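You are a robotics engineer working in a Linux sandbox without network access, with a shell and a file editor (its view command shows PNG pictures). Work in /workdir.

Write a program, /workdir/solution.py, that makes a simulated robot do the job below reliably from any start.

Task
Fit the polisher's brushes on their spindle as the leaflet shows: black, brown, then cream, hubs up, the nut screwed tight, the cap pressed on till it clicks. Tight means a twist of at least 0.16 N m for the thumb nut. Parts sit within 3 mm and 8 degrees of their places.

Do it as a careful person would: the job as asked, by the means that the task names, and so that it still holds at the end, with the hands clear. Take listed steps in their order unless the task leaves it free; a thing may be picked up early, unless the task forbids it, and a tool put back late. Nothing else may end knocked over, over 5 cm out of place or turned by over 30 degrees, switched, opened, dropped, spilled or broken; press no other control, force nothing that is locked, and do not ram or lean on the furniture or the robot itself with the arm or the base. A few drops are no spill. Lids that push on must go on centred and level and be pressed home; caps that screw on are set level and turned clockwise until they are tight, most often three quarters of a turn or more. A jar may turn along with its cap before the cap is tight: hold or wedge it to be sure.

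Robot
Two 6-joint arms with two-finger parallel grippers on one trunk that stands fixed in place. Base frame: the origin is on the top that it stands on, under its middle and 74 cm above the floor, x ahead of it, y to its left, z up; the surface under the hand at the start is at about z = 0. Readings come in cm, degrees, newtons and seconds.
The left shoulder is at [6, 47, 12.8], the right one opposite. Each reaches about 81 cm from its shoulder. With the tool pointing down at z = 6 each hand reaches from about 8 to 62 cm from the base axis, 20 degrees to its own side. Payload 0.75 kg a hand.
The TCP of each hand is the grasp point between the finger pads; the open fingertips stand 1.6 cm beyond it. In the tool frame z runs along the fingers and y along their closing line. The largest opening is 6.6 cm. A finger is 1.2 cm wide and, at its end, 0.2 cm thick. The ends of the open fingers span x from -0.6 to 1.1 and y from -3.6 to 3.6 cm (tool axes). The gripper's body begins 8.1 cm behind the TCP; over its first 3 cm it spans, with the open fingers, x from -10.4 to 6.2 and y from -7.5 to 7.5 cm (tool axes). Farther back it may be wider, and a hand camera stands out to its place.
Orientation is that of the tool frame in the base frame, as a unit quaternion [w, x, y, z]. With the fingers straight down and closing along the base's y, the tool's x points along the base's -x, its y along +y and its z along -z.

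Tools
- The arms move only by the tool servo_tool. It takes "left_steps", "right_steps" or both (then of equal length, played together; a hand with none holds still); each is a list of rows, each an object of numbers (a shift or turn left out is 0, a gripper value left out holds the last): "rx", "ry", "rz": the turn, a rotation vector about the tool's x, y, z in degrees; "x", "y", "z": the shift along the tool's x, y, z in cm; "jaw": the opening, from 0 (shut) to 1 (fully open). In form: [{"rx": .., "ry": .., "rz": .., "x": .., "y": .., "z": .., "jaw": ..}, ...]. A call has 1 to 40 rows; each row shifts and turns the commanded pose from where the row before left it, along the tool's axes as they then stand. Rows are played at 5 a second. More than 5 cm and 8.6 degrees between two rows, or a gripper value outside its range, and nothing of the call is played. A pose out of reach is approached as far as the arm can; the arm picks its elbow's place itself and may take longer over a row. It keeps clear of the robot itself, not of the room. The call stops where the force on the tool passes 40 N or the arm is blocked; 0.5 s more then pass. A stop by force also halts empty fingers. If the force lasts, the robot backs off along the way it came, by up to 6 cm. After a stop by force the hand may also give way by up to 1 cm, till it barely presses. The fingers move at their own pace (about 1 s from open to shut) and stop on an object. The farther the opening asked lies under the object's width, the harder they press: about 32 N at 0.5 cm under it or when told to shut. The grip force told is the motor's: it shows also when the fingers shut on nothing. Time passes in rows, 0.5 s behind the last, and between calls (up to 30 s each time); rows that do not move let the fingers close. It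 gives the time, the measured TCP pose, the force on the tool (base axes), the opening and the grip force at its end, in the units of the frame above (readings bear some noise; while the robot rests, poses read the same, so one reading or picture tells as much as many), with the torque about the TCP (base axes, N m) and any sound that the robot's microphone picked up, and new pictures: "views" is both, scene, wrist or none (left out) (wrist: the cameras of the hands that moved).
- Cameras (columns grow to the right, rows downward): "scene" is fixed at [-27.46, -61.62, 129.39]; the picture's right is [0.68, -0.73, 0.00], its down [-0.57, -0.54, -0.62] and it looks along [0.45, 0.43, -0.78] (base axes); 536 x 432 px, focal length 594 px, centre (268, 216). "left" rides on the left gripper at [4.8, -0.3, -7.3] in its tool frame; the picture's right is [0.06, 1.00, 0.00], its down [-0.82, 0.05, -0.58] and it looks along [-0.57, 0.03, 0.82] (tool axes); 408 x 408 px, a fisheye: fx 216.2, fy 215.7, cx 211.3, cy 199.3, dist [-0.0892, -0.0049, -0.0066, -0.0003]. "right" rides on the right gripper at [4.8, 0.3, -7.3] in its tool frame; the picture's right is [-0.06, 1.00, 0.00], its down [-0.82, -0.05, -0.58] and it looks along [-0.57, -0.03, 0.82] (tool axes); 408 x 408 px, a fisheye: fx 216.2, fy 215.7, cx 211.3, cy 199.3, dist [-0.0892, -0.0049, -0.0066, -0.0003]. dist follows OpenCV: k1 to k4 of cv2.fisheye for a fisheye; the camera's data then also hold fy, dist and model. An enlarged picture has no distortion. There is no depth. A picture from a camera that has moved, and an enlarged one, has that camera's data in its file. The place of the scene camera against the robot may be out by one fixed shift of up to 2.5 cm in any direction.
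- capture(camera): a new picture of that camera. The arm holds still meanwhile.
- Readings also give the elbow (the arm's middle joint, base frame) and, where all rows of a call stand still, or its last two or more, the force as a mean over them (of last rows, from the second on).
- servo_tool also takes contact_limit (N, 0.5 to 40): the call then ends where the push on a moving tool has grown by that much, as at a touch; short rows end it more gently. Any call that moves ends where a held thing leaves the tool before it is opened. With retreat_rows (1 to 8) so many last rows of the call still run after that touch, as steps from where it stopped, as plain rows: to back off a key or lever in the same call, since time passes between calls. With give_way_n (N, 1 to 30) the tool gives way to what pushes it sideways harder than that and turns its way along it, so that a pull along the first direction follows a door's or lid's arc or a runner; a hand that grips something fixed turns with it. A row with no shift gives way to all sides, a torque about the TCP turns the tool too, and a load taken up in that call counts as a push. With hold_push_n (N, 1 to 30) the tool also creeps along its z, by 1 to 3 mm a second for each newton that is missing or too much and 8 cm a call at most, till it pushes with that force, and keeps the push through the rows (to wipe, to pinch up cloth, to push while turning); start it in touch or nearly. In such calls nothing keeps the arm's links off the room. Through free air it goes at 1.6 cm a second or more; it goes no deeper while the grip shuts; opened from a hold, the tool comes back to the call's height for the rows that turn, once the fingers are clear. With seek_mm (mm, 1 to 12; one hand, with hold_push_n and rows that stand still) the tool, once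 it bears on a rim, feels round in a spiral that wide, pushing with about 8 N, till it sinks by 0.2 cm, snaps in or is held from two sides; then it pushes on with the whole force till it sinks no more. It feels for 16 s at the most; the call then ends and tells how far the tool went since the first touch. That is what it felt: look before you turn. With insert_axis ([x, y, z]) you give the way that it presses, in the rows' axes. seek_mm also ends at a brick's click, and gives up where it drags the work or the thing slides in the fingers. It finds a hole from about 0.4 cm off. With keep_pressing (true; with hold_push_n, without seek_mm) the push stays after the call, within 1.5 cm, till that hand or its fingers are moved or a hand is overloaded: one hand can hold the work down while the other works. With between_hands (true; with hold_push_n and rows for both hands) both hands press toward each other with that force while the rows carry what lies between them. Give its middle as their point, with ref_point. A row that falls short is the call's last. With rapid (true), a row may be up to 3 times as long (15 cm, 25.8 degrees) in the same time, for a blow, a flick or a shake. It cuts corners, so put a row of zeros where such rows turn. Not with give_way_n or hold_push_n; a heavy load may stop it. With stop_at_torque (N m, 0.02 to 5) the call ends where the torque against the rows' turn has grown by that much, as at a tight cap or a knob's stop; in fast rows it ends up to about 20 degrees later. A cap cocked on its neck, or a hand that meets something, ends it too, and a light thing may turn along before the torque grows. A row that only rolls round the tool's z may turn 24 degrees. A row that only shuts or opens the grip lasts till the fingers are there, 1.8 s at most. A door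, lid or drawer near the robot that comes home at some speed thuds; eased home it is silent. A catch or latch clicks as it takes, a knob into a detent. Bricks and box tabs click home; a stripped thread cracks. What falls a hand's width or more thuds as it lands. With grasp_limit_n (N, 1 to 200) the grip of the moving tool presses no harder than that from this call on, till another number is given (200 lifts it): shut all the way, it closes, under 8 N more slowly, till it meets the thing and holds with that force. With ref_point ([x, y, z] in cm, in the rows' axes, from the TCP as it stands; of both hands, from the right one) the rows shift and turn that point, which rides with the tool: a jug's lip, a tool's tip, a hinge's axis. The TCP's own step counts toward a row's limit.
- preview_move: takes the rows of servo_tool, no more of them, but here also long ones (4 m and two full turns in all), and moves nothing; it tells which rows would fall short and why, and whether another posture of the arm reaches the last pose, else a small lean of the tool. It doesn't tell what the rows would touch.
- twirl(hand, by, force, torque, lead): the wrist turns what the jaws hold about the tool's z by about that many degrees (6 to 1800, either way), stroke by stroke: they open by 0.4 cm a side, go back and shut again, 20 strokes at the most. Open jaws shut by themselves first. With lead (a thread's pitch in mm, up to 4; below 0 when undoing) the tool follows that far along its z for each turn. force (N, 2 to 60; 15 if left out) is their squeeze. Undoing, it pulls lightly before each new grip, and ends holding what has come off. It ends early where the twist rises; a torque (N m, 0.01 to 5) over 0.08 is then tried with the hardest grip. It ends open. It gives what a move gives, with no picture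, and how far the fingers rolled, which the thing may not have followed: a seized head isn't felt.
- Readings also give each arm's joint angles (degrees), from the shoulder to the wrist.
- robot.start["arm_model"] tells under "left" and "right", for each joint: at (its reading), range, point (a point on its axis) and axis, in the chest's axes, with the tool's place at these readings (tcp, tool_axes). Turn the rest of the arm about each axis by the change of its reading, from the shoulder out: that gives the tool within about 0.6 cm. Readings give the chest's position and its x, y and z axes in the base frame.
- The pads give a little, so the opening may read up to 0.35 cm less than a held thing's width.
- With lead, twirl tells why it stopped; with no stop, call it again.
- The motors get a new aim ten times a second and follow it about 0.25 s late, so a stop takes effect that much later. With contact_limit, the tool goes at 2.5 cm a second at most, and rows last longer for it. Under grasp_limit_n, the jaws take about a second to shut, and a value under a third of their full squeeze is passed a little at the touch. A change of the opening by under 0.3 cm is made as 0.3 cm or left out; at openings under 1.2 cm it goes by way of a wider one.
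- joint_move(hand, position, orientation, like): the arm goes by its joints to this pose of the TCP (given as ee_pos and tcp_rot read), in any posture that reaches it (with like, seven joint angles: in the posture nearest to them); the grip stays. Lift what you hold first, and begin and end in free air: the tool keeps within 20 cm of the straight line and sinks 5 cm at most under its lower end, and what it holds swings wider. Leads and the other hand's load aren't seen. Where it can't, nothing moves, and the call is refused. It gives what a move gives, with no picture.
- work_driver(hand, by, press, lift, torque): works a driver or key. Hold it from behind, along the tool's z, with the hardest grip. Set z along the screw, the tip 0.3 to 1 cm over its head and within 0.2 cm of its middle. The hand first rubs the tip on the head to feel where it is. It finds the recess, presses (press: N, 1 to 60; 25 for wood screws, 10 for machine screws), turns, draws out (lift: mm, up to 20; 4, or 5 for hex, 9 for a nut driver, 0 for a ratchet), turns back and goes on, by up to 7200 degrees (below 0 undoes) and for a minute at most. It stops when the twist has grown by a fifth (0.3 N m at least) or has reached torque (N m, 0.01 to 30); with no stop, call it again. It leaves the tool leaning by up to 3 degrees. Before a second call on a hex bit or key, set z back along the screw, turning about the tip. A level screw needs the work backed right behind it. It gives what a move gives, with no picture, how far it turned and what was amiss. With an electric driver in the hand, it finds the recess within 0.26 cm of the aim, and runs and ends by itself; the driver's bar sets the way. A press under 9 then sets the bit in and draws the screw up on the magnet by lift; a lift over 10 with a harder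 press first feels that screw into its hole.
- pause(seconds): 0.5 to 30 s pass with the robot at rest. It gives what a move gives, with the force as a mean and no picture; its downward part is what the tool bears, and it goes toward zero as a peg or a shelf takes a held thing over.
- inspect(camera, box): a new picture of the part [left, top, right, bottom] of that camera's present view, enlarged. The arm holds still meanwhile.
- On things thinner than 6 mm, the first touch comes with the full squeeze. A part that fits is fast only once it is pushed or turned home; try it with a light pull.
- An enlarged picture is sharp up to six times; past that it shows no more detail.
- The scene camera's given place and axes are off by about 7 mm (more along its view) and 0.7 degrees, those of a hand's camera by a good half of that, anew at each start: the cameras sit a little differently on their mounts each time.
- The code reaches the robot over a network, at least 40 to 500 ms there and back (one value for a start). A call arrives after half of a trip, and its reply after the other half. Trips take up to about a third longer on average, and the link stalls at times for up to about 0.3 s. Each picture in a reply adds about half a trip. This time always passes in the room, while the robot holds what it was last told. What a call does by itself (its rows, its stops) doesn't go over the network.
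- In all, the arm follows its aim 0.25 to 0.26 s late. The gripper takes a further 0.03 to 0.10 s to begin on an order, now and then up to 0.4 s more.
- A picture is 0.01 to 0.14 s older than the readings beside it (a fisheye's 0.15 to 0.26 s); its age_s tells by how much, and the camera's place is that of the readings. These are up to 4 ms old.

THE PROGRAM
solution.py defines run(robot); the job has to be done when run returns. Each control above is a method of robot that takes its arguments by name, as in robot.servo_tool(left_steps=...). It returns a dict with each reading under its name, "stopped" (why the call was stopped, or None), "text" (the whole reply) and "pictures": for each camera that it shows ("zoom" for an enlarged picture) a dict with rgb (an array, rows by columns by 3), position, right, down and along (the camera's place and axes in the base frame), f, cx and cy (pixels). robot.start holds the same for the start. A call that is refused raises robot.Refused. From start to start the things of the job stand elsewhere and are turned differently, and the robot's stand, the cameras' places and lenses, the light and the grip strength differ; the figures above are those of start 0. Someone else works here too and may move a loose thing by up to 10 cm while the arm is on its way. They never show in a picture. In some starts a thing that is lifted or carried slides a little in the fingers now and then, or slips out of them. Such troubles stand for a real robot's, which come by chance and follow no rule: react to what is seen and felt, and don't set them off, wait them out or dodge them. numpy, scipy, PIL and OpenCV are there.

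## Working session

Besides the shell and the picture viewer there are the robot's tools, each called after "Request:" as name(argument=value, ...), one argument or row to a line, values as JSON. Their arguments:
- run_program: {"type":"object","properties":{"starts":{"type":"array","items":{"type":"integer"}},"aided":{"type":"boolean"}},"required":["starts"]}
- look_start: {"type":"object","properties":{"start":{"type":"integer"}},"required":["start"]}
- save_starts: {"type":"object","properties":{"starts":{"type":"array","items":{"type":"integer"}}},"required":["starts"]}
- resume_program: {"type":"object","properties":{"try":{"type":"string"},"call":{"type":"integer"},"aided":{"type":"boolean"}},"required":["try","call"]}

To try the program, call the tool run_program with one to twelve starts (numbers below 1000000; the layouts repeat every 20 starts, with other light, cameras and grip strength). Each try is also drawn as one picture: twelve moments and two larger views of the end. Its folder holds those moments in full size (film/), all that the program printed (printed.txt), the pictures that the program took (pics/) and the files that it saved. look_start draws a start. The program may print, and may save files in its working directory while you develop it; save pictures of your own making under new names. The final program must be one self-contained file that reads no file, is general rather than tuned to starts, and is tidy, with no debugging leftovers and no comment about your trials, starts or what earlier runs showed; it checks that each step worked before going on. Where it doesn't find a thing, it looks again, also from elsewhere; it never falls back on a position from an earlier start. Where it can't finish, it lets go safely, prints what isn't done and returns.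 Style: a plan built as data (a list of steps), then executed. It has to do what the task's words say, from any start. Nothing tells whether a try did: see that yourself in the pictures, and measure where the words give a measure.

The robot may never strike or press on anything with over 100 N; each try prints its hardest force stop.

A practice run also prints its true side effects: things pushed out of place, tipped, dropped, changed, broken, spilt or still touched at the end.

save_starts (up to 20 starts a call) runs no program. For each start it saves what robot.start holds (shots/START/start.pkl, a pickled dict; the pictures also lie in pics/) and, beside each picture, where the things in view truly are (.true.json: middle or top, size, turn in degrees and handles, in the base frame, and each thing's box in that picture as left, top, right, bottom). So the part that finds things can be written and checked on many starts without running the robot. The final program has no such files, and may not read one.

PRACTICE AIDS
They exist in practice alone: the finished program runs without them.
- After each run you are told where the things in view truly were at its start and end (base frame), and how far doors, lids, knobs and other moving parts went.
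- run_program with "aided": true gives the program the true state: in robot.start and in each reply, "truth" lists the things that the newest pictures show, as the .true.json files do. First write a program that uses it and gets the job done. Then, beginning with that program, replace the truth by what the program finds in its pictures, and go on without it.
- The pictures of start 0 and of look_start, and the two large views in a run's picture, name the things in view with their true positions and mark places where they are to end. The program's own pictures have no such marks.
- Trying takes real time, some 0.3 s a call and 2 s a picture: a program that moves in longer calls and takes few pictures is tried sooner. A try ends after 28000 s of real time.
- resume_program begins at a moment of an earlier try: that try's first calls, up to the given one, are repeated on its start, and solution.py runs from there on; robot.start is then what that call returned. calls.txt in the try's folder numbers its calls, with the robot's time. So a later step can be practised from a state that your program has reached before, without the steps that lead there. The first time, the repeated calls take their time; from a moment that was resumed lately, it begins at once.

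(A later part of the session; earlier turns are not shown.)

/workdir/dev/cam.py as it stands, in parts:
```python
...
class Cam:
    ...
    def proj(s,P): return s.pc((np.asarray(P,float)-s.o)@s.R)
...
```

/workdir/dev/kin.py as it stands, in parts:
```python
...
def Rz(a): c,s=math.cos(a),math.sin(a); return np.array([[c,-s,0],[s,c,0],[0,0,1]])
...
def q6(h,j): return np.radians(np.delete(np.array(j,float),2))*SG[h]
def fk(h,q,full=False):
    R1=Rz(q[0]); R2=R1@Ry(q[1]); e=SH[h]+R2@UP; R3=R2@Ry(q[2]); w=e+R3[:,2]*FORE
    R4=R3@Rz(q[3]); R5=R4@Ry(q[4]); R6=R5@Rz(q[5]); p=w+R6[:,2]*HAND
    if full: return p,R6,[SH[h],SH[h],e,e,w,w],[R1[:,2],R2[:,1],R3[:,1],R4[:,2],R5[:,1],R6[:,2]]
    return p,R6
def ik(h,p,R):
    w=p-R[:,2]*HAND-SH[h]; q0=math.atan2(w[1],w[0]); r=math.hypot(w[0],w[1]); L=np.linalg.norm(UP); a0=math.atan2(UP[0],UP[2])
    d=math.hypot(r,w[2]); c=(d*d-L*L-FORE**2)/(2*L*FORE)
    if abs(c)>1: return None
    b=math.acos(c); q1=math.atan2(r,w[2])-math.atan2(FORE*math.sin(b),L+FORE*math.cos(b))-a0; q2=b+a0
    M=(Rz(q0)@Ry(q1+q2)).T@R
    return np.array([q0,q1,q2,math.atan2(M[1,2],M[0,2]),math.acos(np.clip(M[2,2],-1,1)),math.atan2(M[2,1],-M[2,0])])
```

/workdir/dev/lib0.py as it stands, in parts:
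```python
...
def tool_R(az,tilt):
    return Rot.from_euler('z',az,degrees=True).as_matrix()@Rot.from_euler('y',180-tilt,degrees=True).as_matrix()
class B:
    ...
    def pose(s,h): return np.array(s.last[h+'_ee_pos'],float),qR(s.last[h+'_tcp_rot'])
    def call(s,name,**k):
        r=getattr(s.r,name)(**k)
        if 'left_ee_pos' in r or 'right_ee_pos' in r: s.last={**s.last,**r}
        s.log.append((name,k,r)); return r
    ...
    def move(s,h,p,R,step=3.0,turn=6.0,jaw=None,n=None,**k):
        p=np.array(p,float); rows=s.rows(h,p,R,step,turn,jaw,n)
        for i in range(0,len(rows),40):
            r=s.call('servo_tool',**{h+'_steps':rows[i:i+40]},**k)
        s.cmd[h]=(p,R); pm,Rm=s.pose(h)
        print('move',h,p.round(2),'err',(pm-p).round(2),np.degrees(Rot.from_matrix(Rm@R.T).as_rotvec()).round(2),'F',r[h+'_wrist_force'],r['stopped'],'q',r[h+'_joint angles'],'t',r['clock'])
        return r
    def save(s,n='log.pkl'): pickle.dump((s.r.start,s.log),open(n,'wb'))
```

```bash
cd /workdir; cat > dev/a5.py <<'EOF'
import sys; sys.path.insert(0,'dev')
from calib0 import *
import json
mo=np.array([4.83,-.28,-7.39]); mR=Rot.from_matrix([[0.0597, -0.8153, -0.576], [0.9982, 0.0493, 0.0336], [0.001, -0.577, 0.8168]]).as_matrix()
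X=np.array([-1.34,0.35,-0.07,3.87,-0.78,-1.17,-0.42,-0.62,0.44,-0.74,0.16,-1.11])
def load(f):
    p=json.load(open(f+'.json')); p['rgb']=cv2.imread(f+'.png')[...,::-1]; c=Cam(p)
    R=c.R@mR.T; q=ik('left',c.o-R@mo,R); p,R=fk('left',q+np.radians(X[:6])); c.o=p+R@(mo+X[6:9]); c.R=R@Rot.from_rotvec(np.radians(X[9:])).as_matrix()@mR
    return c
def warp(c,o,ex,ey,w,h,res):
    a,b=np.meshgrid(np.arange(-w/2,w/2,res),np.arange(h/2,-h/2,-res)); P=np.array(o)+a[...,None]*ex+b[...,None]*ey
    uv=c.proj(P).astype(np.float32); im=cv2.remap(np.ascontiguousarray(c.rgb),uv[...,0],uv[...,1],cv2.INTER_CUBIC)
    return im
def grid(im,res,step):
    im=im.copy(); h,w=im.shape[:2]
    for k in range(-40,41):
        x=int(round(w/2+k*step/res)); y=int(round(h/2+k*step/res))
        for m in range(-40,41):
            y=int(round(h/2+m*step/res))
            if 0<=x<w and 0<=y<h: cv2.circle(im,(x,y),2 if k%2==0 and m%2==0 else 1,(255,0,255),-1)
    return im
if __name__=='__main__':
    A='runs/003_start0/pics/'; Bp='runs/005_start0/pics/'
    top=[(A+'040_zoom',[25.8,21.1,1.4]),(A+'047_zoom',[43.5,22.8,1.2]),(A+'054_zoom',[39.8,37,3.6]),(A+'061_zoom',[15.5,7.2,.9]),(A+'068_zoom',[16,-2,.9])]
    r1=np.hstack([grid(warp(load(f),o,[1,0,0],[0,1,0],5.12,5.12,.016),.016,.5)[:320,:320] for f,o in top])
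    r2=[]
    for f in (A+'013_zoom',Bp+'003_zoom',Bp+'009_zoom',Bp+'010_zoom'):
        c=load(f); d=np.array([36.1,1.1,0])-c.o; d[2]=0; d/=np.linalg.norm(d); print(c.o,np.degrees(np.arctan2(d[1],d[0])))
        r2.append(grid(warp(c,[36.1,1.1,19],np.array([d[1],-d[0],0]),[0,0,1],4,7,.01),.01,.5)[:700,:400])
    cv2.imwrite('dev/s.png',np.vstack([r1,np.hstack(r2)])[...,::-1])
EOF
rm -f dev/s.png; python3 dev/a5.py
```

```text
[31.08  6.47 27.86] -46.963033185224994
[28.27 10.92 31.72] -51.45072707666802
[28.89  9.91 26.68] -50.69615011954763
[28.89  9.91 26.67] -50.69616848254526
```

View /workdir/dev/s.png

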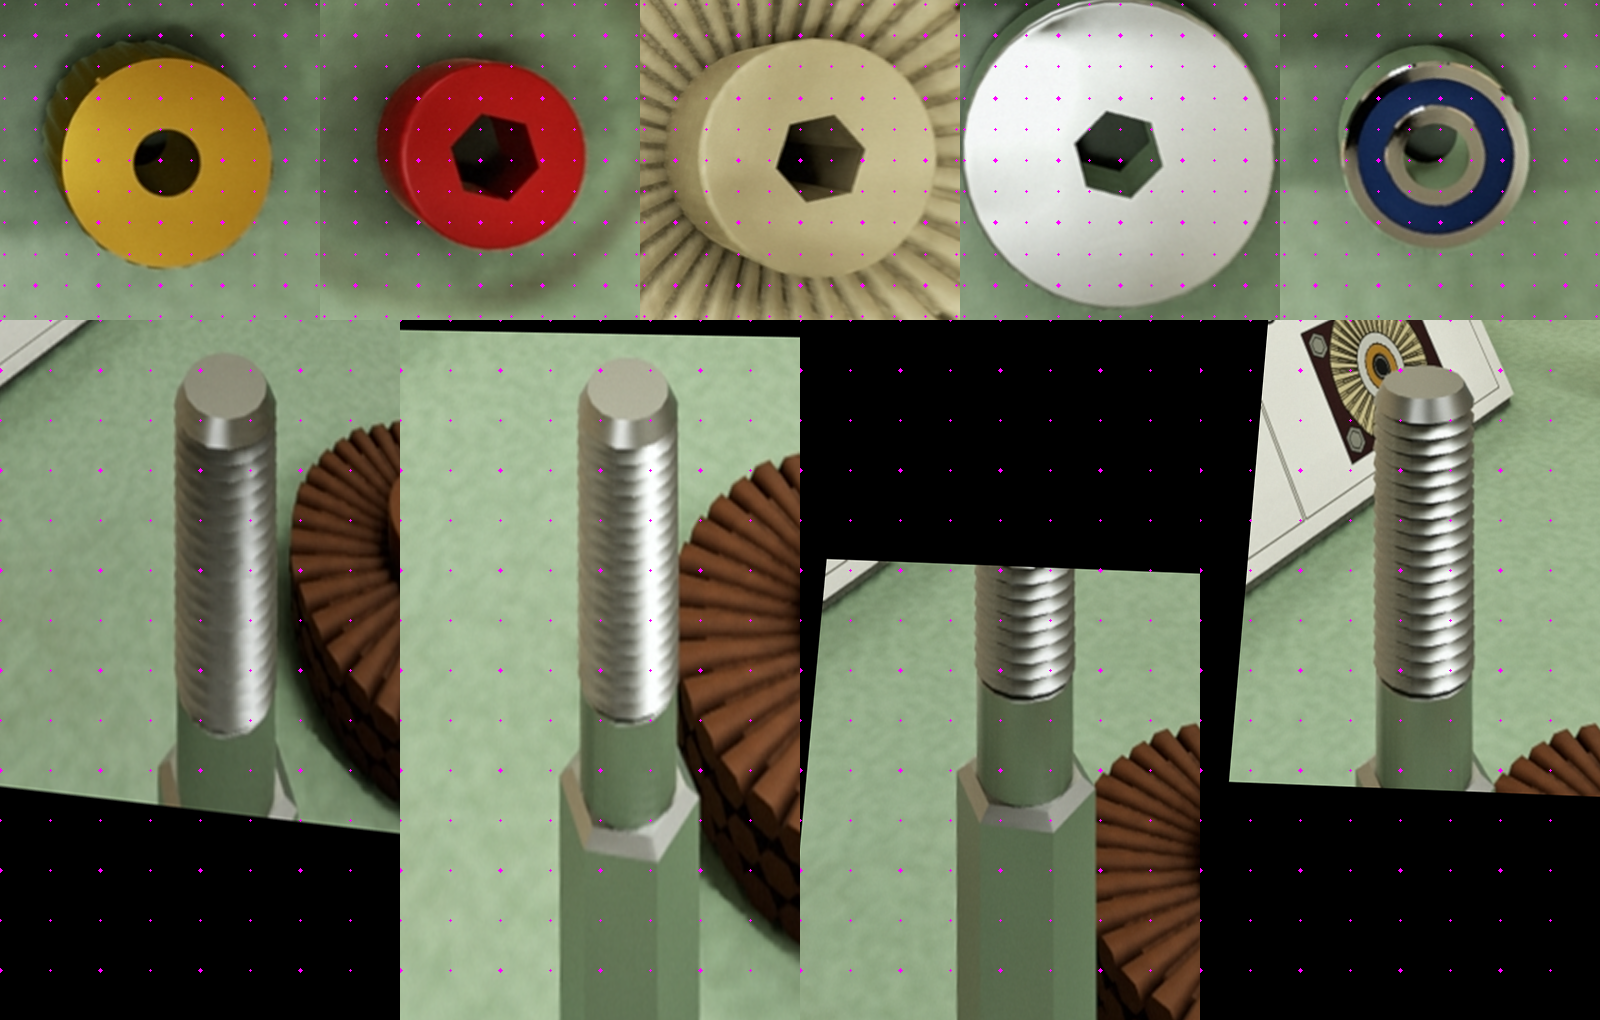

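```bash
cd /workdir; (cat dev/lib0.py dev/kin.py dev/cam.py) > solution.py; cat >> solution.py <<'EOF'
def run(robot):
    np.set_printoptions(precision=2,suppress=True,linewidth=200)
    b=B(robot); h='left'
    b.move(h,[35,2.5,26],tool_R(-57,20))
    q0=ik(h,*b.cmd[h])
    def qm(): return ik(h,*b.pose(h))
    def step(dq,extra=0):
        p,R=fk(h,q0+np.radians(dq)); rows=b.rows(h,p,R,n=1)+[{'x':0}]*extra; r=b.call('servo_tool',left_steps=rows); b.cmd[h]=(p,R)
        print('cmd %.2f'%np.mean(dq), np.degrees(qm()-q0), r['left_wrist_force'], r['left_torque'], r['clock'])
    for a in list(np.arange(0,2.1,.25))+list(np.arange(1.75,-2.1,-.25))+list(np.arange(-1.75,0.1,.25)): step(np.ones(6)*a)
    print('big')
    for a in (2,0,-2,0,1,0,-1,0):
        step(np.ones(6)*a)
        b.call('pause',seconds=2); print('    ',np.degrees(qm()-q0))
    print('dither')
    for s in (1,-1,1,-1):
        step(np.ones(6)*2*s)
        rows=[]
        for a in (-1.2,-1.2,1,1,-.8,-.8,.6,.6,-.4,-.4,.2,0):
            p,R=fk(h,q0+np.radians(a*s)); rows+=b.rows(h,p,R,n=1); b.cmd[h]=(p,R)
        r=b.call('servo_tool',left_steps=rows); print('   d',np.degrees(qm()-q0))
    print(b.call('preview_move',left_steps=[{'x':0}]))
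    print(b.call('preview_move',left_steps=[{'z':30}])['text'])
    b.move(h,[28,12,26],tool_R(-57,20)); b.move(h,[26,12,4],tool_R(-57,20),jaw=0.5)
    b.move(h,[26,12,-1],tool_R(-57,20),step=.5,contact_limit=6); print(b.last['text'])
    for i in range(2): print(b.call('servo_tool',left_steps=[{'x':0}]*3)['text'][:200])
    print(b.call('preview_move',left_steps=[{'z':300}])['text'])
    print(b.call('servo_tool',left_steps=[{'z':-1}]*3)['text'][:200])
    b.save()
EOF
```

```text
(no output)
```

Request:
run_program(
  starts=[0],
)

```text
start 0: the program crashed; ended at 62 s after 52 calls; force stops 0; side effects: none; picture: runs/006_start0/film.png
truly, at the start (base frame, cm): brush flange middle [15.5, 7.2, 0.5], turned 165.0 degrees; wheel brush middle [54.2, 12.6, 1.8], turned -71.0 degrees; spacer ring middle [43.5, 22.8, 0.6], turned 107.0 degrees; wheel brush middle [41.7, -16.9, 1.8], turned -144.0 degrees; spacer ring middle [54.2, -2.3, 0.6], turned 39.0 degrees; wheel brush middle [39.8, 37.0, 1.8], turned -168.0 degrees; brush flange middle [44.8, -29.4, 0.5], turned 19.0 degrees; ball bearing middle [16.0, -2.0, 0.5], turned 19.0 degrees; thumb nut middle [25.8, 21.1, 0.7], turned -137.0 degrees; end cap middle [29.6, 1.4, 0.8], turned 84.0 degrees
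truly, at the end (base frame, cm): brush flange middle [15.5, 7.2, 0.5], turned 165.0 degrees; wheel brush middle [54.2, 12.6, 1.8], turned -71.0 degrees; spacer ring middle [43.5, 22.8, 0.6], turned 107.0 degrees; wheel brush middle [41.7, -16.9, 1.8], turned -144.0 degrees; spacer ring middle [54.2, -2.3, 0.6], turned 39.0 degrees; wheel brush middle [39.8, 37.0, 1.8], turned -168.0 degrees; brush flange middle [44.8, -29.4, 0.5], turned 19.0 degrees; ball bearing middle [16.0, -2.0, 0.5], turned 19.0 degrees; thumb nut middle [25.8, 21.1, 0.7], turned -137.0 degrees; end cap middle [29.6, 1.4, 0.8], turned 84.0 degrees; leaflet middle [70.9, -19.6, 13.3], turned -86.0 degrees
.44 -2.17] [0.2, -1.1, -1.6] [-0.15, -0.02, 0.02] 25.8
cmd -1.50 [-1.69 -0.78 -1.55 -1.69 -1.36 -1.77] [3.6, -6.1, 3.0] [0.09, 0.06, 0.01] 26.6
cmd -1.25 [-1.55 -0.81 -1.46 -1.19 -1.05 -1.41] [3.5, -4.1, 2.5] [-0.1, 0.0, 0.0] 27.5
cmd -1.00 [-1.36 -0.74 -0.4  -0.79 -1.38 -1.24] [4.5, -5.3, 2.7] [0.07, 0.07, -0.02] 28.4
cmd -0.75 [-0.95 -0.79 -0.06 -0.6  -1.33 -0.87] [1.2, -1.9, 1.6] [-0.1, -0.05, -0.01] 29.4
cmd -0.50 [-0.73 -0.79 -0.06 -0.5  -0.69 -0.71] [1.4, -3.4, 2.7] [0.11, 0.07, -0.01] 30.2
cmd -0.25 [-0.57 -0.81  0.03 -0.2  -0.52 -0.33] [-0.9, -0.2, 1.0] [-0.01, 0.04, 0.0] 31.1
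cmd 0.00 [-0.32 -0.69  0.53  0.03 -0.45 -0.29] [0.1, -2.2, 2.3] [0.0, 0.06, 0.0] 31.9
big
cmd 2.00 [1.7  1.53 2.08 2.14 2.02 1.56] [-1.2, 1.0, -1.4] [-0.09, -0.02, -0.02] 32.9
     [1.73 1.54 2.21 2.08 1.98 1.59]
cmd 0.00 [-0.47  0.89  1.12  0.48  0.39 -0.13] [0.1, -0.6, -1.5] [0.11, 0.01, 0.03] 36.4
     [-0.46  0.81  0.91  0.4   0.37 -0.21]
cmd -2.00 [-2.39 -0.82 -1.63 -1.55 -1.32 -2.21] [0.1, -1.7, 0.3] [0.06, 0.0, -0.01] 40.1
     [-2.33 -0.88 -1.9  -1.67 -1.31 -2.1 ]
cmd 0.00 [-0.19 -0.99  0.65 -0.12 -0.59 -0.11] [1.6, -0.9, 1.8] [-0.15, 0.01, -0.01] 43.6
     [-0.22 -0.85  0.74 -0.07 -0.42 -0.13]
cmd 1.00 [0.6  0.09 1.52 1.26 0.56 0.46] [1.3, -0.2, 2.6] [-0.1, 0.0, -0.01] 47.2
     [0.66 0.13 1.79 1.19 0.6  0.51]
cmd 0.00 [-0.13  0.07  1.14  0.44  0.16  0.01] [-1.6, 2.4, -0.8] [0.11, -0.01, 0.03] 50.8
     [-0.14  0.05  1.05  0.32  0.06 -0.1 ]
cmd -1.00 [-1.25 -0.02  0.07 -0.45 -0.87 -1.18] [-0.6, -0.2, -1.5] [0.13, -0.04, 0.05] 54.4
     [-1.26 -0.16 -0.02 -0.64 -1.02 -1.14]
cmd 0.00 [-0.3  -0.01 -0.18  0.11 -0.03 -0.52] [1.2, -0.7, 1.5] [-0.13, 0.0, -0.02] 57.9
     [-0.29 -0.1   0.13  0.18 -0.18 -0.41]
dither
cmd 2.00 [1.97 1.33 2.19 1.71 1.77 1.87] [-0.3, -1.0, 1.7] [-0.16, 0.0, -0.03] 61.4
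Traceback (most recent call last):
  File "solution.py", line 98, in run
    r=b.call('servo_tool',left_steps=rows); print('   d',np.degrees(qm()-q0))
  File "solution.py", line 14, in call
    r=getattr(s.r,name)(**k)
Refused: row 1 steps farther than a row can; nothing moved
```

```bash
cd /workdir; head -75 runs/006_start0/printed.txt | cut -c1-400; cat > dev/a6.py <<'EOF'
import sys; sys.path.insert(0,'dev')
from calib0 import *
for i in range(0,20,3):
    s=pickle.load(open(f'shots/{i}/start.pkl','rb'))
    for h in ('left','right'):
        c=Cam(s['pictures'][h]); p,R=fk(h,q6(h,s['arm_model'][h]['at']))
        print(i,h,R.T@(c.o-p),np.degrees(Rot.from_matrix(R.T@c.R).as_rotvec()), R.T@(np.array(s[h+'_ee_pos'])-p))
ims=[pickle.load(open(f'shots/{i}/start.pkl','rb'))['pictures']['left']['rgb'][140:200,120:320] for i in range(20)]
cv2.imwrite('dev/s.png',cv2.resize(np.vstack([np.hstack(ims[i:i+4]) for i in range(0,20,4)]),None,fx=2,fy=2)[...,::-1])
EOF
python3 dev/a6.py
```

```text
move left [35.   2.5 26. ] err [-0.11  0.22  0.11] [0.2 0.  0.3] F [-1.4, 2.5, -0.8] None q [56.9, 22.2, 0.0, 55.1, -0.2, 82.9, 0.1] t 2.8
cmd 0.00 [-0.03 -0.34  0.32  0.14  0.03 -0.15] [-2.2, 3.9, -2.7] [-0.05, 0.03, -0.02] 3.7
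cmd 0.25 [-0.03  0.08  0.25  0.26  0.41 -0.09] [-4.1, 4.9, -4.3] [-0.08, -0.04, 0.02] 4.6
cmd 0.50 [0.21 0.47 0.07 0.5  0.78 0.26] [-1.0, 2.5, -1.0] [-0.11, -0.03, 0.0] 5.4
cmd 0.75 [0.44 0.76 0.1  0.63 1.23 0.7 ] [-1.4, 0.7, -0.3] [-0.1, 0.0, 0.02] 6.4
cmd 1.00 [0.6  0.91 0.28 1.07 1.29 0.66] [-0.3, 1.5, 0.5] [-0.12, -0.03, -0.03] 7.3
cmd 1.25 [0.82 1.13 0.71 1.33 1.46 0.99] [0.0, 0.8, 0.5] [-0.11, -0.01, 0.0] 8.1
cmd 1.50 [1.14 1.15 1.6  1.52 1.33 1.09] [0.6, -1.9, 2.4] [0.06, 0.09, 0.02] 9.1
cmd 1.75 [1.5  1.36 1.64 1.74 1.62 1.73] [-0.3, -1.4, 2.5] [0.01, 0.07, 0.02] 10.0
cmd 2.00 [1.72 1.43 2.19 2.06 1.58 1.73] [0.9, -0.1, 1.0] [-0.02, 0.07, -0.04] 10.8
cmd 1.75 [1.67 1.77 1.92 1.87 1.93 1.68] [-1.5, 1.7, -0.5] [0.08, 0.04, 0.03] 11.7
cmd 1.50 [1.56 1.68 2.03 1.8  1.6  1.56] [-2.0, 3.1, -1.3] [0.11, 0.01, 0.0] 12.6
cmd 1.25 [1.45 1.72 1.85 1.29 1.32 1.23] [-0.6, 1.4, -2.1] [0.07, 0.0, -0.03] 13.5
cmd 1.00 [0.92 1.63 1.37 1.38 1.24 0.77] [-1.8, 1.7, -1.9] [0.04, -0.01, 0.01] 14.3
cmd 0.75 [0.9  1.75 0.73 1.   1.28 0.64] [-1.2, 2.9, -3.2] [-0.07, -0.1, 0.0] 15.2
cmd 0.50 [0.69 1.7  0.74 0.59 0.7  0.57] [1.3, -3.2, 0.3] [0.13, 0.01, 0.01] 16.1
cmd 0.25 [0.31 1.61 0.76 0.55 0.55 0.24] [0.6, 0.3, -2.3] [-0.01, 0.01, -0.03] 17.0
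cmd 0.00 [ 0.18  1.48  0.32  0.43  0.49 -0.1 ] [0.5, -0.7, -2.0] [0.05, 0.0, 0.0] 17.8
cmd -0.25 [-0.27  0.9   0.16  0.2  -0.27 -0.44] [3.1, -5.0, 2.0] [0.11, -0.01, 0.01] 18.8
cmd -0.50 [-0.27  0.94 -0.32 -0.23  0.05 -0.61] [-0.1, 0.4, -2.0] [0.13, 0.02, -0.02] 19.7
cmd -0.75 [-0.53  0.57 -0.45 -0.47 -0.56 -0.78] [2.7, -4.2, 1.4] [0.07, 0.01, 0.02] 20.5
cmd -1.00 [-0.9   0.38 -0.85 -0.6  -0.66 -1.2 ] [3.6, -6.3, 1.6] [0.07, 0.01, 0.03] 21.4
cmd -1.25 [-1.04 -0.02 -0.94 -1.02 -1.24 -1.25] [2.9, -5.5, 2.1] [0.14, 0.01, 0.03] 22.3
cmd -1.50 [-1.36 -0.34 -0.98 -1.11 -1.43 -1.67] [2.0, -3.1, -0.6] [0.07, 0.01, -0.03] 23.2
cmd -1.75 [-1.61 -0.47 -1.43 -1.27 -1.4  -1.73] [0.6, -0.5, -2.4] [-0.03, -0.07, 0.02] 24.0
cmd -2.00 [-1.98 -0.69 -1.95 -1.64 -1.82 -2.22] [3.0, -5.2, 2.0] [0.09, 0.0, -0.01] 24.9
cmd -1.75 [-1.98 -0.81 -1.77 -1.62 -1.44 -2.17] [0.2, -1.1, -1.6] [-0.15, -0.02, 0.02] 25.8
cmd -1.50 [-1.69 -0.78 -1.55 -1.69 -1.36 -1.77] [3.6, -6.1, 3.0] [0.09, 0.06, 0.01] 26.6
cmd -1.25 [-1.55 -0.81 -1.46 -1.19 -1.05 -1.41] [3.5, -4.1, 2.5] [-0.1, 0.0, 0.0] 27.5
cmd -1.00 [-1.36 -0.74 -0.4  -0.79 -1.38 -1.24] [4.5, -5.3, 2.7] [0.07, 0.07, -0.02] 28.4
cmd -0.75 [-0.95 -0.79 -0.06 -0.6  -1.33 -0.87] [1.2, -1.9, 1.6] [-0.1, -0.05, -0.01] 29.4
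cmd -0.50 [-0.73 -0.79 -0.06 -0.5  -0.69 -0.71] [1.4, -3.4, 2.7] [0.11, 0.07, -0.01] 30.2
cmd -0.25 [-0.57 -0.81  0.03 -0.2  -0.52 -0.33] [-0.9, -0.2, 1.0] [-0.01, 0.04, 0.0] 31.1
cmd 0.00 [-0.32 -0.69  0.53  0.03 -0.45 -0.29] [0.1, -2.2, 2.3] [0.0, 0.06, 0.0] 31.9
big
cmd 2.00 [1.7  1.53 2.08 2.14 2.02 1.56] [-1.2, 1.0, -1.4] [-0.09, -0.02, -0.02] 32.9
     [1.73 1.54 2.21 2.08 1.98 1.59]
cmd 0.00 [-0.47  0.89  1.12  0.48  0.39 -0.13] [0.1, -0.6, -1.5] [0.11, 0.01, 0.03] 36.4
     [-0.46  0.81  0.91  0.4   0.37 -0.21]
cmd -2.00 [-2.39 -0.82 -1.63 -1.55 -1.32 -2.21] [0.1, -1.7, 0.3] [0.06, 0.0, -0.01] 40.1
     [-2.33 -0.88 -1.9  -1.67 -1.31 -2.1 ]
cmd 0.00 [-0.19 -0.99  0.65 -0.12 -0.59 -0.11] [1.6, -0.9, 1.8] [-0.15, 0.01, -0.01] 43.6
     [-0.22 -0.85  0.74 -0.07 -0.42 -0.13]
cmd 1.00 [0.6  0.09 1.52 1.26 0.56 0.46] [1.3, -0.2, 2.6] [-0.1, 0.0, -0.01] 47.2
     [0.66 0.13 1.79 1.19 0.6  0.51]
cmd 0.00 [-0.13  0.07  1.14  0.44  0.16  0.01] [-1.6, 2.4, -0.8] [0.11, -0.01, 0.03] 50.8
     [-0.14  0.05  1.05  0.32  0.06 -0.1 ]
cmd -1.00 [-1.25 -0.02  0.07 -0.45 -0.87 -1.18] [-0.6, -0.2, -1.5] [0.13, -0.04, 0.05] 54.4
     [-1.26 -0.16 -0.02 -0.64 -1.02 -1.14]
cmd 0.00 [-0.3  -0.01 -0.18  0.11 -0.03 -0.52] [1.2, -0.7, 1.5] [-0.13, 0.0, -0.02] 57.9
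     [-0.29 -0.1   0.13  0.18 -0.18 -0.41]
dither
cmd 2.00 [1.97 1.33 2.19 1.71 1.77 1.87] [-0.3, -1.0, 1.7] [-0.16, 0.0, -0.03] 61.4
Traceback (most recent call last):
  File "solution.py", line 98, in run
    r=b.call('servo_tool',left_steps=rows); print('   d',np.degrees(qm()-q0))
  File "solution.py", line 14, in call
    r=getattr(s.r,name)(**k)
Refused: row 1 steps farther than a row can; nothing moved
0 left [ 4.82 -0.18 -7.38] [-28.06 -26.59  83.58] [-0.02 -0.    0.01]
0 right [ 4.81  0.45 -7.34] [-26.82 -28.69  90.28] [-0.01  0.    0.01]
3 left [ 4.74 -0.34 -7.37] [-28.04 -26.43  83.51] [-0.01 -0.    0.01]
3 right [ 4.71  0.17 -7.31] [-26.83 -28.55  90.17] [-0.03 -0.01  0.01]
6 left [ 4.67 -0.36 -7.23] [-28.05 -26.4   83.47] [-0.01  0.    0.  ]
6 right [ 4.77  0.17 -7.33] [-26.83 -28.51  90.13] [-0.02 -0.    0.  ]
9 left [ 4.77 -0.41 -7.37] [-28.06 -26.49  83.5 ] [0.   0.02 0.01]
9 right [ 4.77  0.14 -7.35] [-26.85 -28.57  90.16] [-0.03 -0.    0.01]
12 left [ 4.78 -0.22 -7.35] [-28.05 -26.5   83.6 ] [ 0.   -0.    0.02]
12 right [ 4.78  0.41 -7.32] [-26.82 -28.64  90.27] [-0.02 -0.01  0.  ]
15 left [ 4.86 -0.29 -7.4 ] [-28.14 -26.52  83.52] [-0.01 -0.01 -0.  ]
15 right [ 4.94  0.35 -7.33] [-26.93 -28.67  90.2 ] [-0.02 -0.    0.02]
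18 left [ 4.75 -0.36 -7.34] [-28.1  -26.5   83.54] [-0.02  0.01 -0.02]
18 right [ 4.76  0.16 -7.33] [-26.89 -28.6   90.21] [-0.03  0.   -0.01]
```

View /workdir/dev/s.png

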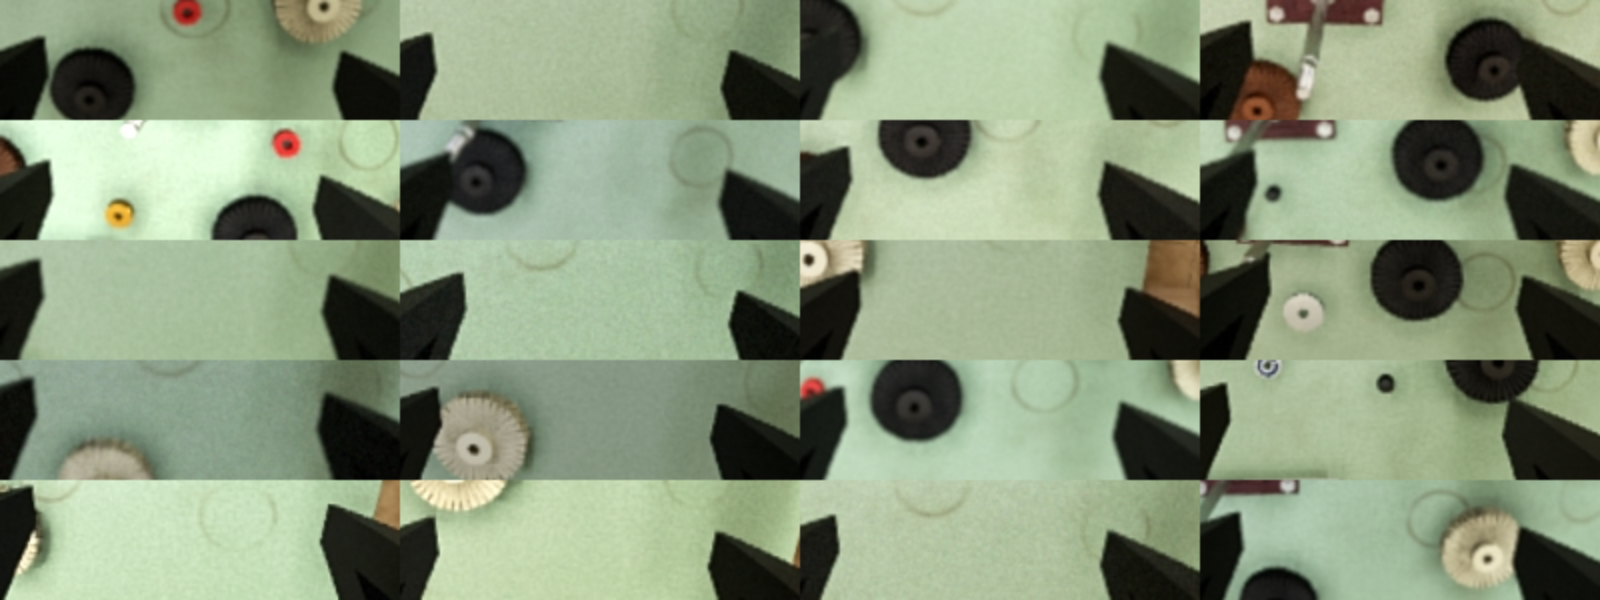

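```bash
cd /workdir; cat > dev/a7.py <<'EOF'
import sys,re; sys.path.insert(0,'dev')
from calib0 import *
q0=ik('left',np.array([35,2.5,26]),tool_R(-57,20)); p,R,O,A=fk('left',q0,True)
J=np.array([np.r_[np.cross(a,p-o)/100,a] for o,a in zip(O,A)]).T
E=[];T=[]
for l in open('runs/006_start0/printed.txt'):
    if l.startswith('cmd'):
        v=np.array([float(x) for x in re.findall(r'-?\d+\.?\d*',l)]); e=v[1:7]-v[0]; t=J.T@v[7:13]
        E.append(e);T.append(t)
        if len(E)<34: print(v[0],e,t,'cart',(J[:3]@np.radians(e))*100)
E=np.array(E);T=np.array(T)
for j in range(6):
    k=np.polyfit(E[:,j],T[:,j],1); print(j,k,np.corrcoef(E[:,j],T[:,j])[0,1])
EOF
python3 dev/a7.py
```

```text
0.0 [-0.03 -0.34  0.32  0.14  0.03 -0.15] [0.13 0.82 1.5  0.   1.   0.  ] cart [-0.07  0.14  0.11]
0.25 [-0.28 -0.17  0.    0.01  0.16 -0.34] [-0.38  1.36  2.24 -0.16  1.4  -0.02] cart [-0.26 -0.06  0.14]
0.5 [-0.29 -0.03 -0.43  0.    0.28 -0.24] [ 0.28  0.07  0.58  0.07  0.46 -0.01] cart [-0.23 -0.14  0.27]
0.75 [-0.31  0.01 -0.65 -0.12  0.48 -0.05] [-0.4  -0.1   0.19 -0.21  0.19 -0.04] cart [-0.28 -0.17  0.34]
1.0 [-0.4  -0.09 -0.72  0.07  0.29 -0.34] [ 0.27 -0.57 -0.12  0.07  0.12  0.01] cart [-0.27 -0.22  0.5 ]
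1.25 [-0.43 -0.12 -0.54  0.08  0.21 -0.26] [ 0.23 -0.45 -0.2   0.04 -0.01 -0.02] cart [-0.3  -0.22  0.43]
1.5 [-0.36 -0.35  0.1   0.02 -0.17 -0.41] [-0.26 -0.92 -1.   -0.14 -0.42 -0.03] cart [-0.3  -0.14  0.28]
1.75 [-0.25 -0.39 -0.11 -0.01 -0.13 -0.02] [-0.52 -1.15 -0.98 -0.25 -0.31 -0.04] cart [-0.21 -0.11  0.45]
2.0 [-0.28 -0.57  0.19  0.06 -0.42 -0.27] [ 0.33 -0.43 -0.41  0.06 -0.15  0.01] cart [-0.22 -0.1   0.46]
1.75 [-0.08  0.02  0.17  0.12  0.18 -0.07] [-0.14  0.06  0.54 -0.05  0.54 -0.02] cart [-0.08  0.06 -0.15]
1.5 [0.06 0.18 0.53 0.3  0.1  0.06] [0.01 0.3  1.02 0.05 0.88 0.02] cart [ 0.08  0.17 -0.51]
1.25 [ 0.2   0.47  0.6   0.04  0.07 -0.02] [0.11 0.98 1.   0.08 0.48 0.04] cart [ 0.14  0.14 -0.82]
1.0 [-0.08  0.63  0.37  0.38  0.24 -0.23] [-0.3   0.72  1.01 -0.08  0.61  0.  ] cart [ 0.04  0.04 -0.85]
0.75 [ 0.15  1.   -0.02  0.25  0.53 -0.11] [0.31 1.18 1.42 0.16 0.68 0.02] cart [ 0.22  0.07 -0.98]
0.5 [0.19 1.2  0.24 0.09 0.2  0.07] [-0.34  0.4  -0.41 -0.07 -0.54  0.01] cart [ 0.26 -0.02 -1.29]
0.25 [ 0.06  1.36  0.51  0.3   0.3  -0.01] [0.32 1.23 0.82 0.11 0.14 0.02] cart [ 0.19 -0.   -1.62]
0.0 [ 0.18  1.48  0.32  0.43  0.49 -0.1 ] [0.02 1.22 0.66 0.03 0.02 0.01] cart [ 0.33  0.08 -1.63]
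-0.25 [-0.02  1.15  0.41  0.45 -0.02 -0.19] [-0.06 -0.2  -1.35  0.04 -1.15  0.01] cart [ 0.22 -0.08 -1.32]
-0.5 [ 0.23  1.44  0.18  0.27  0.55 -0.11] [0.05 1.13 0.89 0.08 0.33 0.04] cart [ 0.32  0.07 -1.51]
-0.75 [ 0.22  1.32  0.3   0.28  0.19 -0.03] [ 0.   -0.02 -1.05  0.03 -0.97 -0.01] cart [ 0.35  0.02 -1.44]
-1.0 [ 0.1   1.38  0.15  0.4   0.34 -0.2 ] [-0.2   0.17 -1.4  -0.05 -1.4  -0.02] cart [ 0.29 -0.02 -1.41]
-1.25 [0.21 1.23 0.31 0.23 0.01 0.  ] [-0.27 -0.18 -1.39 -0.04 -1.18 -0.  ] cart [ 0.35 -0.03 -1.34]
-1.5 [ 0.14  1.16  0.52  0.39  0.07 -0.17] [-0.04  0.87 -0.17  0.02 -0.59  0.04] cart [ 0.29  0.03 -1.41]
-1.75 [0.14 1.28 0.32 0.48 0.35 0.02] [ 0.14  1.31  0.71  0.09 -0.04 -0.  ] cart [ 0.31  0.07 -1.43]
-2.0 [ 0.02  1.31  0.05  0.36  0.18 -0.22] [-0.18 -0.2  -1.38 -0.02 -1.19  0.03] cart [ 0.25 -0.12 -1.27]
-1.75 [-0.23  0.94 -0.02  0.13  0.31 -0.42] [-0.21  0.85  0.32 -0.14 -0.22 -0.04] cart [-0.08 -0.19 -0.9 ]
-1.5 [-0.19  0.72 -0.05 -0.19  0.14 -0.27] [-0.16 -0.55 -1.84 -0.06 -1.42 -0.01] cart [-0.13 -0.24 -0.65]
-1.25 [-0.3   0.44 -0.21  0.06  0.2  -0.16] [ 0.37 -0.71 -1.64  0.08 -1.26 -0.02] cart [-0.17 -0.21 -0.3 ]
-1.0 [-0.36  0.26  0.6   0.21 -0.38 -0.24] [ 0.45 -0.43 -1.72  0.15 -1.38  0.01] cart [-0.19 -0.19 -0.57]
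-0.75 [-0.2  -0.04  0.69  0.15 -0.58 -0.12] [-0.03 -0.66 -0.96 -0.02 -0.64  0.01] cart [-0.09 -0.1  -0.33]
-0.5 [-0.23 -0.29  0.44  0.   -0.19 -0.21] [-0.37 -0.83 -1.29 -0.14 -0.73  0.01] cart [-0.23 -0.03  0.01]
-0.25 [-0.32 -0.56  0.28  0.05 -0.27 -0.08] [-0.46 -0.56 -0.31 -0.21  0.01 -0.01] cart [-0.29 -0.07  0.37]
0.0 [-0.32 -0.69  0.53  0.03 -0.45 -0.29] [-0.59 -0.94 -1.03 -0.27 -0.48 -0.02] cart [-0.31 -0.05  0.36]
0 [ 0.02 -0.05] 0.012635122735612726
1 [ 0.64 -0.18] 0.6217447980443043
2 [ 0.18 -0.21] 0.07164333858583796
3 [ 0.23 -0.06] 0.4074558278045788
4 [ 0.66 -0.24] 0.2916981721172226
5 [0.03 0.  ] 0.19840596362465024
```

```bash
cd /workdir; (cat dev/lib0.py dev/kin.py dev/cam.py) > solution.py; cat >> solution.py <<'EOF'
def qfine(h,r):
    q=q6(h,r[h+'_joint angles']); p,R,O,A=fk(h,q,True)
    J=np.array([np.cross(a,p-o) for o,a in zip(O,A)]).T; Je=np.array([np.cross(a,O[2]-o)*(j<2) for j,(o,a) in enumerate(zip(O,A))]).T
    M=np.vstack([J/.006,Je/.006,np.eye(6)/.0005]); y=np.r_[(r[h+'_ee_pos']-p)/.006,(r[h+'_elbow']-O[2])/.006,np.zeros(6)]
    return q+np.linalg.lstsq(M,y,rcond=None)[0]
def run(robot):
    np.set_printoptions(precision=2,suppress=True,linewidth=200)
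    b=B(robot); h='left'
    P=np.array([35,2.5,26.]); R0=tool_R(-57,20)
    b.move(h,P,R0)
    q0=ik(h,*b.cmd[h]); A=Rz(np.radians(-57))
    def step(dq,n=1):
        p,R=fk(h,q0+np.radians(dq)); rows=b.rows(h,p,R,n=n); r=b.call('servo_tool',left_steps=rows); b.cmd[h]=(p,R)
        print('cmd',dq, np.degrees(qfine(h,r)-q0), A.T@(r['left_ee_pos']-P))
    for j in (0,2):
        for a in list(np.arange(0,1.3,.1))+list(np.arange(1.1,-.1,-.1)): step(np.eye(6)[j]*a,3)
    print('descent')
    for dz in np.arange(0,-3,-.2):
        p=P+[0,0,dz]; rows=b.rows(h,p,R0,n=3); r=b.call('servo_tool',left_steps=rows); b.cmd[h]=(p,R0)
        print(round(dz,2),np.degrees(qfine(h,r)-ik(h,p,R0)), A.T@(r['left_ee_pos']-p))
    print(b.call('preview_move',left_steps=[{'x':0}])['text'])
    print(b.call('preview_move',left_steps=[{'z':30}])['text'])
    b.move(h,[28,12,26],tool_R(-57,20)); b.move(h,[26,12,4],tool_R(-57,20),jaw=0.5)
    b.move(h,[26,12,-1],tool_R(-57,20),step=.5,contact_limit=6); print(b.last['text'][:500])
    for i in range(2): print(b.call('servo_tool',left_steps=[{'x':0}]*3)['text'][:160])
    print(b.call('servo_tool',left_steps=[{'z':-1}]*3)['text'][:160])
    b.save()
EOF
```

```text
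(no output)
```

Request:
run_program(
  starts=[0],
  aided=true,
)

```text
start 0: the program ran to its end; ended at 99 s after 76 calls; force stops 0; side effects: none; picture: runs/007_start0/film.png
truly, at the start (base frame, cm): brush flange middle [15.5, 7.2, 0.5], turned 165.0 degrees; wheel brush middle [54.2, 12.6, 1.8], turned -71.0 degrees; spacer ring middle [43.5, 22.8, 0.6], turned 107.0 degrees; wheel brush middle [41.7, -16.9, 1.8], turned -144.0 degrees; spacer ring middle [54.2, -2.3, 0.6], turned 39.0 degrees; wheel brush middle [39.8, 37.0, 1.8], turned -168.0 degrees; brush flange middle [44.8, -29.4, 0.5], turned 19.0 degrees; ball bearing middle [16.0, -2.0, 0.5], turned 19.0 degrees; thumb nut middle [25.8, 21.1, 0.7], turned -137.0 degrees; end cap middle [29.6, 1.4, 0.8], turned 84.0 degrees
truly, at the end (base frame, cm): brush flange middle [15.5, 7.2, 0.5], turned 165.0 degrees; wheel brush middle [54.2, 12.6, 1.8], turned -71.0 degrees; spacer ring middle [43.5, 22.8, 0.6], turned 107.0 degrees; wheel brush middle [41.7, -16.9, 1.8], turned -144.0 degrees; spacer ring middle [54.2, -2.3, 0.6], turned 39.0 degrees; wheel brush middle [39.8, 37.0, 1.8], turned -168.0 degrees; brush flange middle [44.8, -29.4, 0.5], turned 19.0 degrees; ball bearing middle [16.0, -2.0, 0.5], turned 19.0 degrees; thumb nut middle [25.8, 21.1, 0.7], turned -137.0 degrees; end cap middle [29.6, 1.4, 0.8], turned 84.0 degrees
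02 -0.45]
-0.2 [-0.05  0.54 -0.49  0.09  0.34 -0.  ] [ 0.12 -0.02 -0.23]
-0.4 [-0.04  0.64 -0.24  0.1   0.25 -0.  ] [ 0.1  -0.01 -0.47]
-0.6 [-0.05  0.74 -0.21  0.09  0.24 -0.  ] [ 0.13 -0.02 -0.58]
-0.8 [-0.07  0.84 -0.25  0.07  0.13 -0.  ] [ 0.18 -0.05 -0.63]
-1.0 [-0.06  0.92 -0.77  0.08  0.42 -0.01] [ 0.23 -0.04 -0.41]
-1.2 [-0.04  1.01 -0.63  0.06  0.45 -0.01] [ 0.2  -0.02 -0.58]
-1.4 [-0.1   1.05 -0.49  0.23  0.35 -0.01] [ 0.21 -0.01 -0.7 ]
-1.6 [-0.1   1.1  -0.58  0.13  0.38 -0.01] [ 0.23 -0.03 -0.69]
-1.8 [-0.02  1.05 -0.4   0.03  0.24 -0.01] [ 0.23 -0.01 -0.76]
-2.0 [-0.02  1.12 -0.51  0.03  0.44 -0.01] [ 0.21 -0.01 -0.78]
-2.2 [-0.02  1.17 -0.53  0.02  0.38 -0.01] [ 0.24 -0.01 -0.8 ]
-2.4 [-0.01  1.21 -0.54  0.03  0.37 -0.01] [ 0.24  0.   -0.83]
-2.6 [-0.01  1.26 -0.79  0.04  0.58 -0.01] [ 0.24  0.01 -0.73]
-2.8 [-0.01  1.3  -0.77  0.04  0.59 -0.01] [ 0.24  0.01 -0.78]
every row is in reach
every row is in reach
move left [28. 12. 26.] err [ 0.3  -0.24 -0.17] [0.32 0.19 0.18] F [2.8, -4.7, 1.5] None q [57.8, -1.8, 0.0, 88.6, -0.3, 73.5, 1.0] t 90.4
move left [26. 12.  4.] err [ 0.36 -0.07  0.65] [-0.4  -0.59  0.38] F [0.1, -0.3, 2.0] None q [60.7, 7.6, 0.0, 120.3, -3.2, 31.7, 6.3] t 92.6
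move left [26. 12. -1.] err [ 0.34 -0.22  2.89] [-0.62 -0.64 -0.06] F [-1.6, 2.8, 4.1] stopped in row 8 (left hand): the force on the tool changed by as much as was asked; the commanded pose now lies on the row's line, as far along as the tool got q [60.8, 11.3, 0.0, 121.9, -3.5, 26.1, 6.5] t 94.8
clock: 94.8
left_ee_pos: [26.34, 11.78, 1.89]
left_tcp_rot: [0.16, 0.47, 0.864, -0.085]
left_wrist_force: [-1.6, 2.8, 4.1]
left_torque: [-0.05, 0.02, -0.1]
left_gripper_width: 3.3
left_gripper_force: 0.1
left_joint angles: [60.8, 11.3, 0.0, 121.9, -3.5, 26.1, 6.5]
left_elbow: [11.69, 36.83, 41.09]
right_ee_pos: [30.1, -46.99, 32.44]
right_tcp_rot: [-0.006, -0.002, 1.0, 0.0]
right_wrist_force: [-0.6, -0.8, -0.7]
right_torque: [-0.02, 0.02, -0.02]
right_gripper_width: 6.59
right_gripper_force: 0.1
clock: 96.1
left_ee_pos: [26.34, 11.78, 1.89]
left_tcp_rot: [0.16, 0.469, 0.864, -0.085]
left_wrist_force: [-1.0, 1.9, 1.5]
left_mean force: [-0.75, 2.15, 1.71]
clock: 97.4
left_ee_pos: [26.34, 11.77, 1.89]
left_tcp_rot: [0.16, 0.469, 0.864, -0.085]
left_wrist_force: [-0.7, 0.6, 0.2]
left_mean force: [-0.3, 0.85, 0.29]

clock: 98.6
left_ee_pos: [25.96, 12.61, 4.24]
left_tcp_rot: [0.157, 0.468, 0.866, -0.081]
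left_wrist_force: [2.2, -3.9, -1.8]
left_torque: [-0.09, -0.01, -0.03]
```

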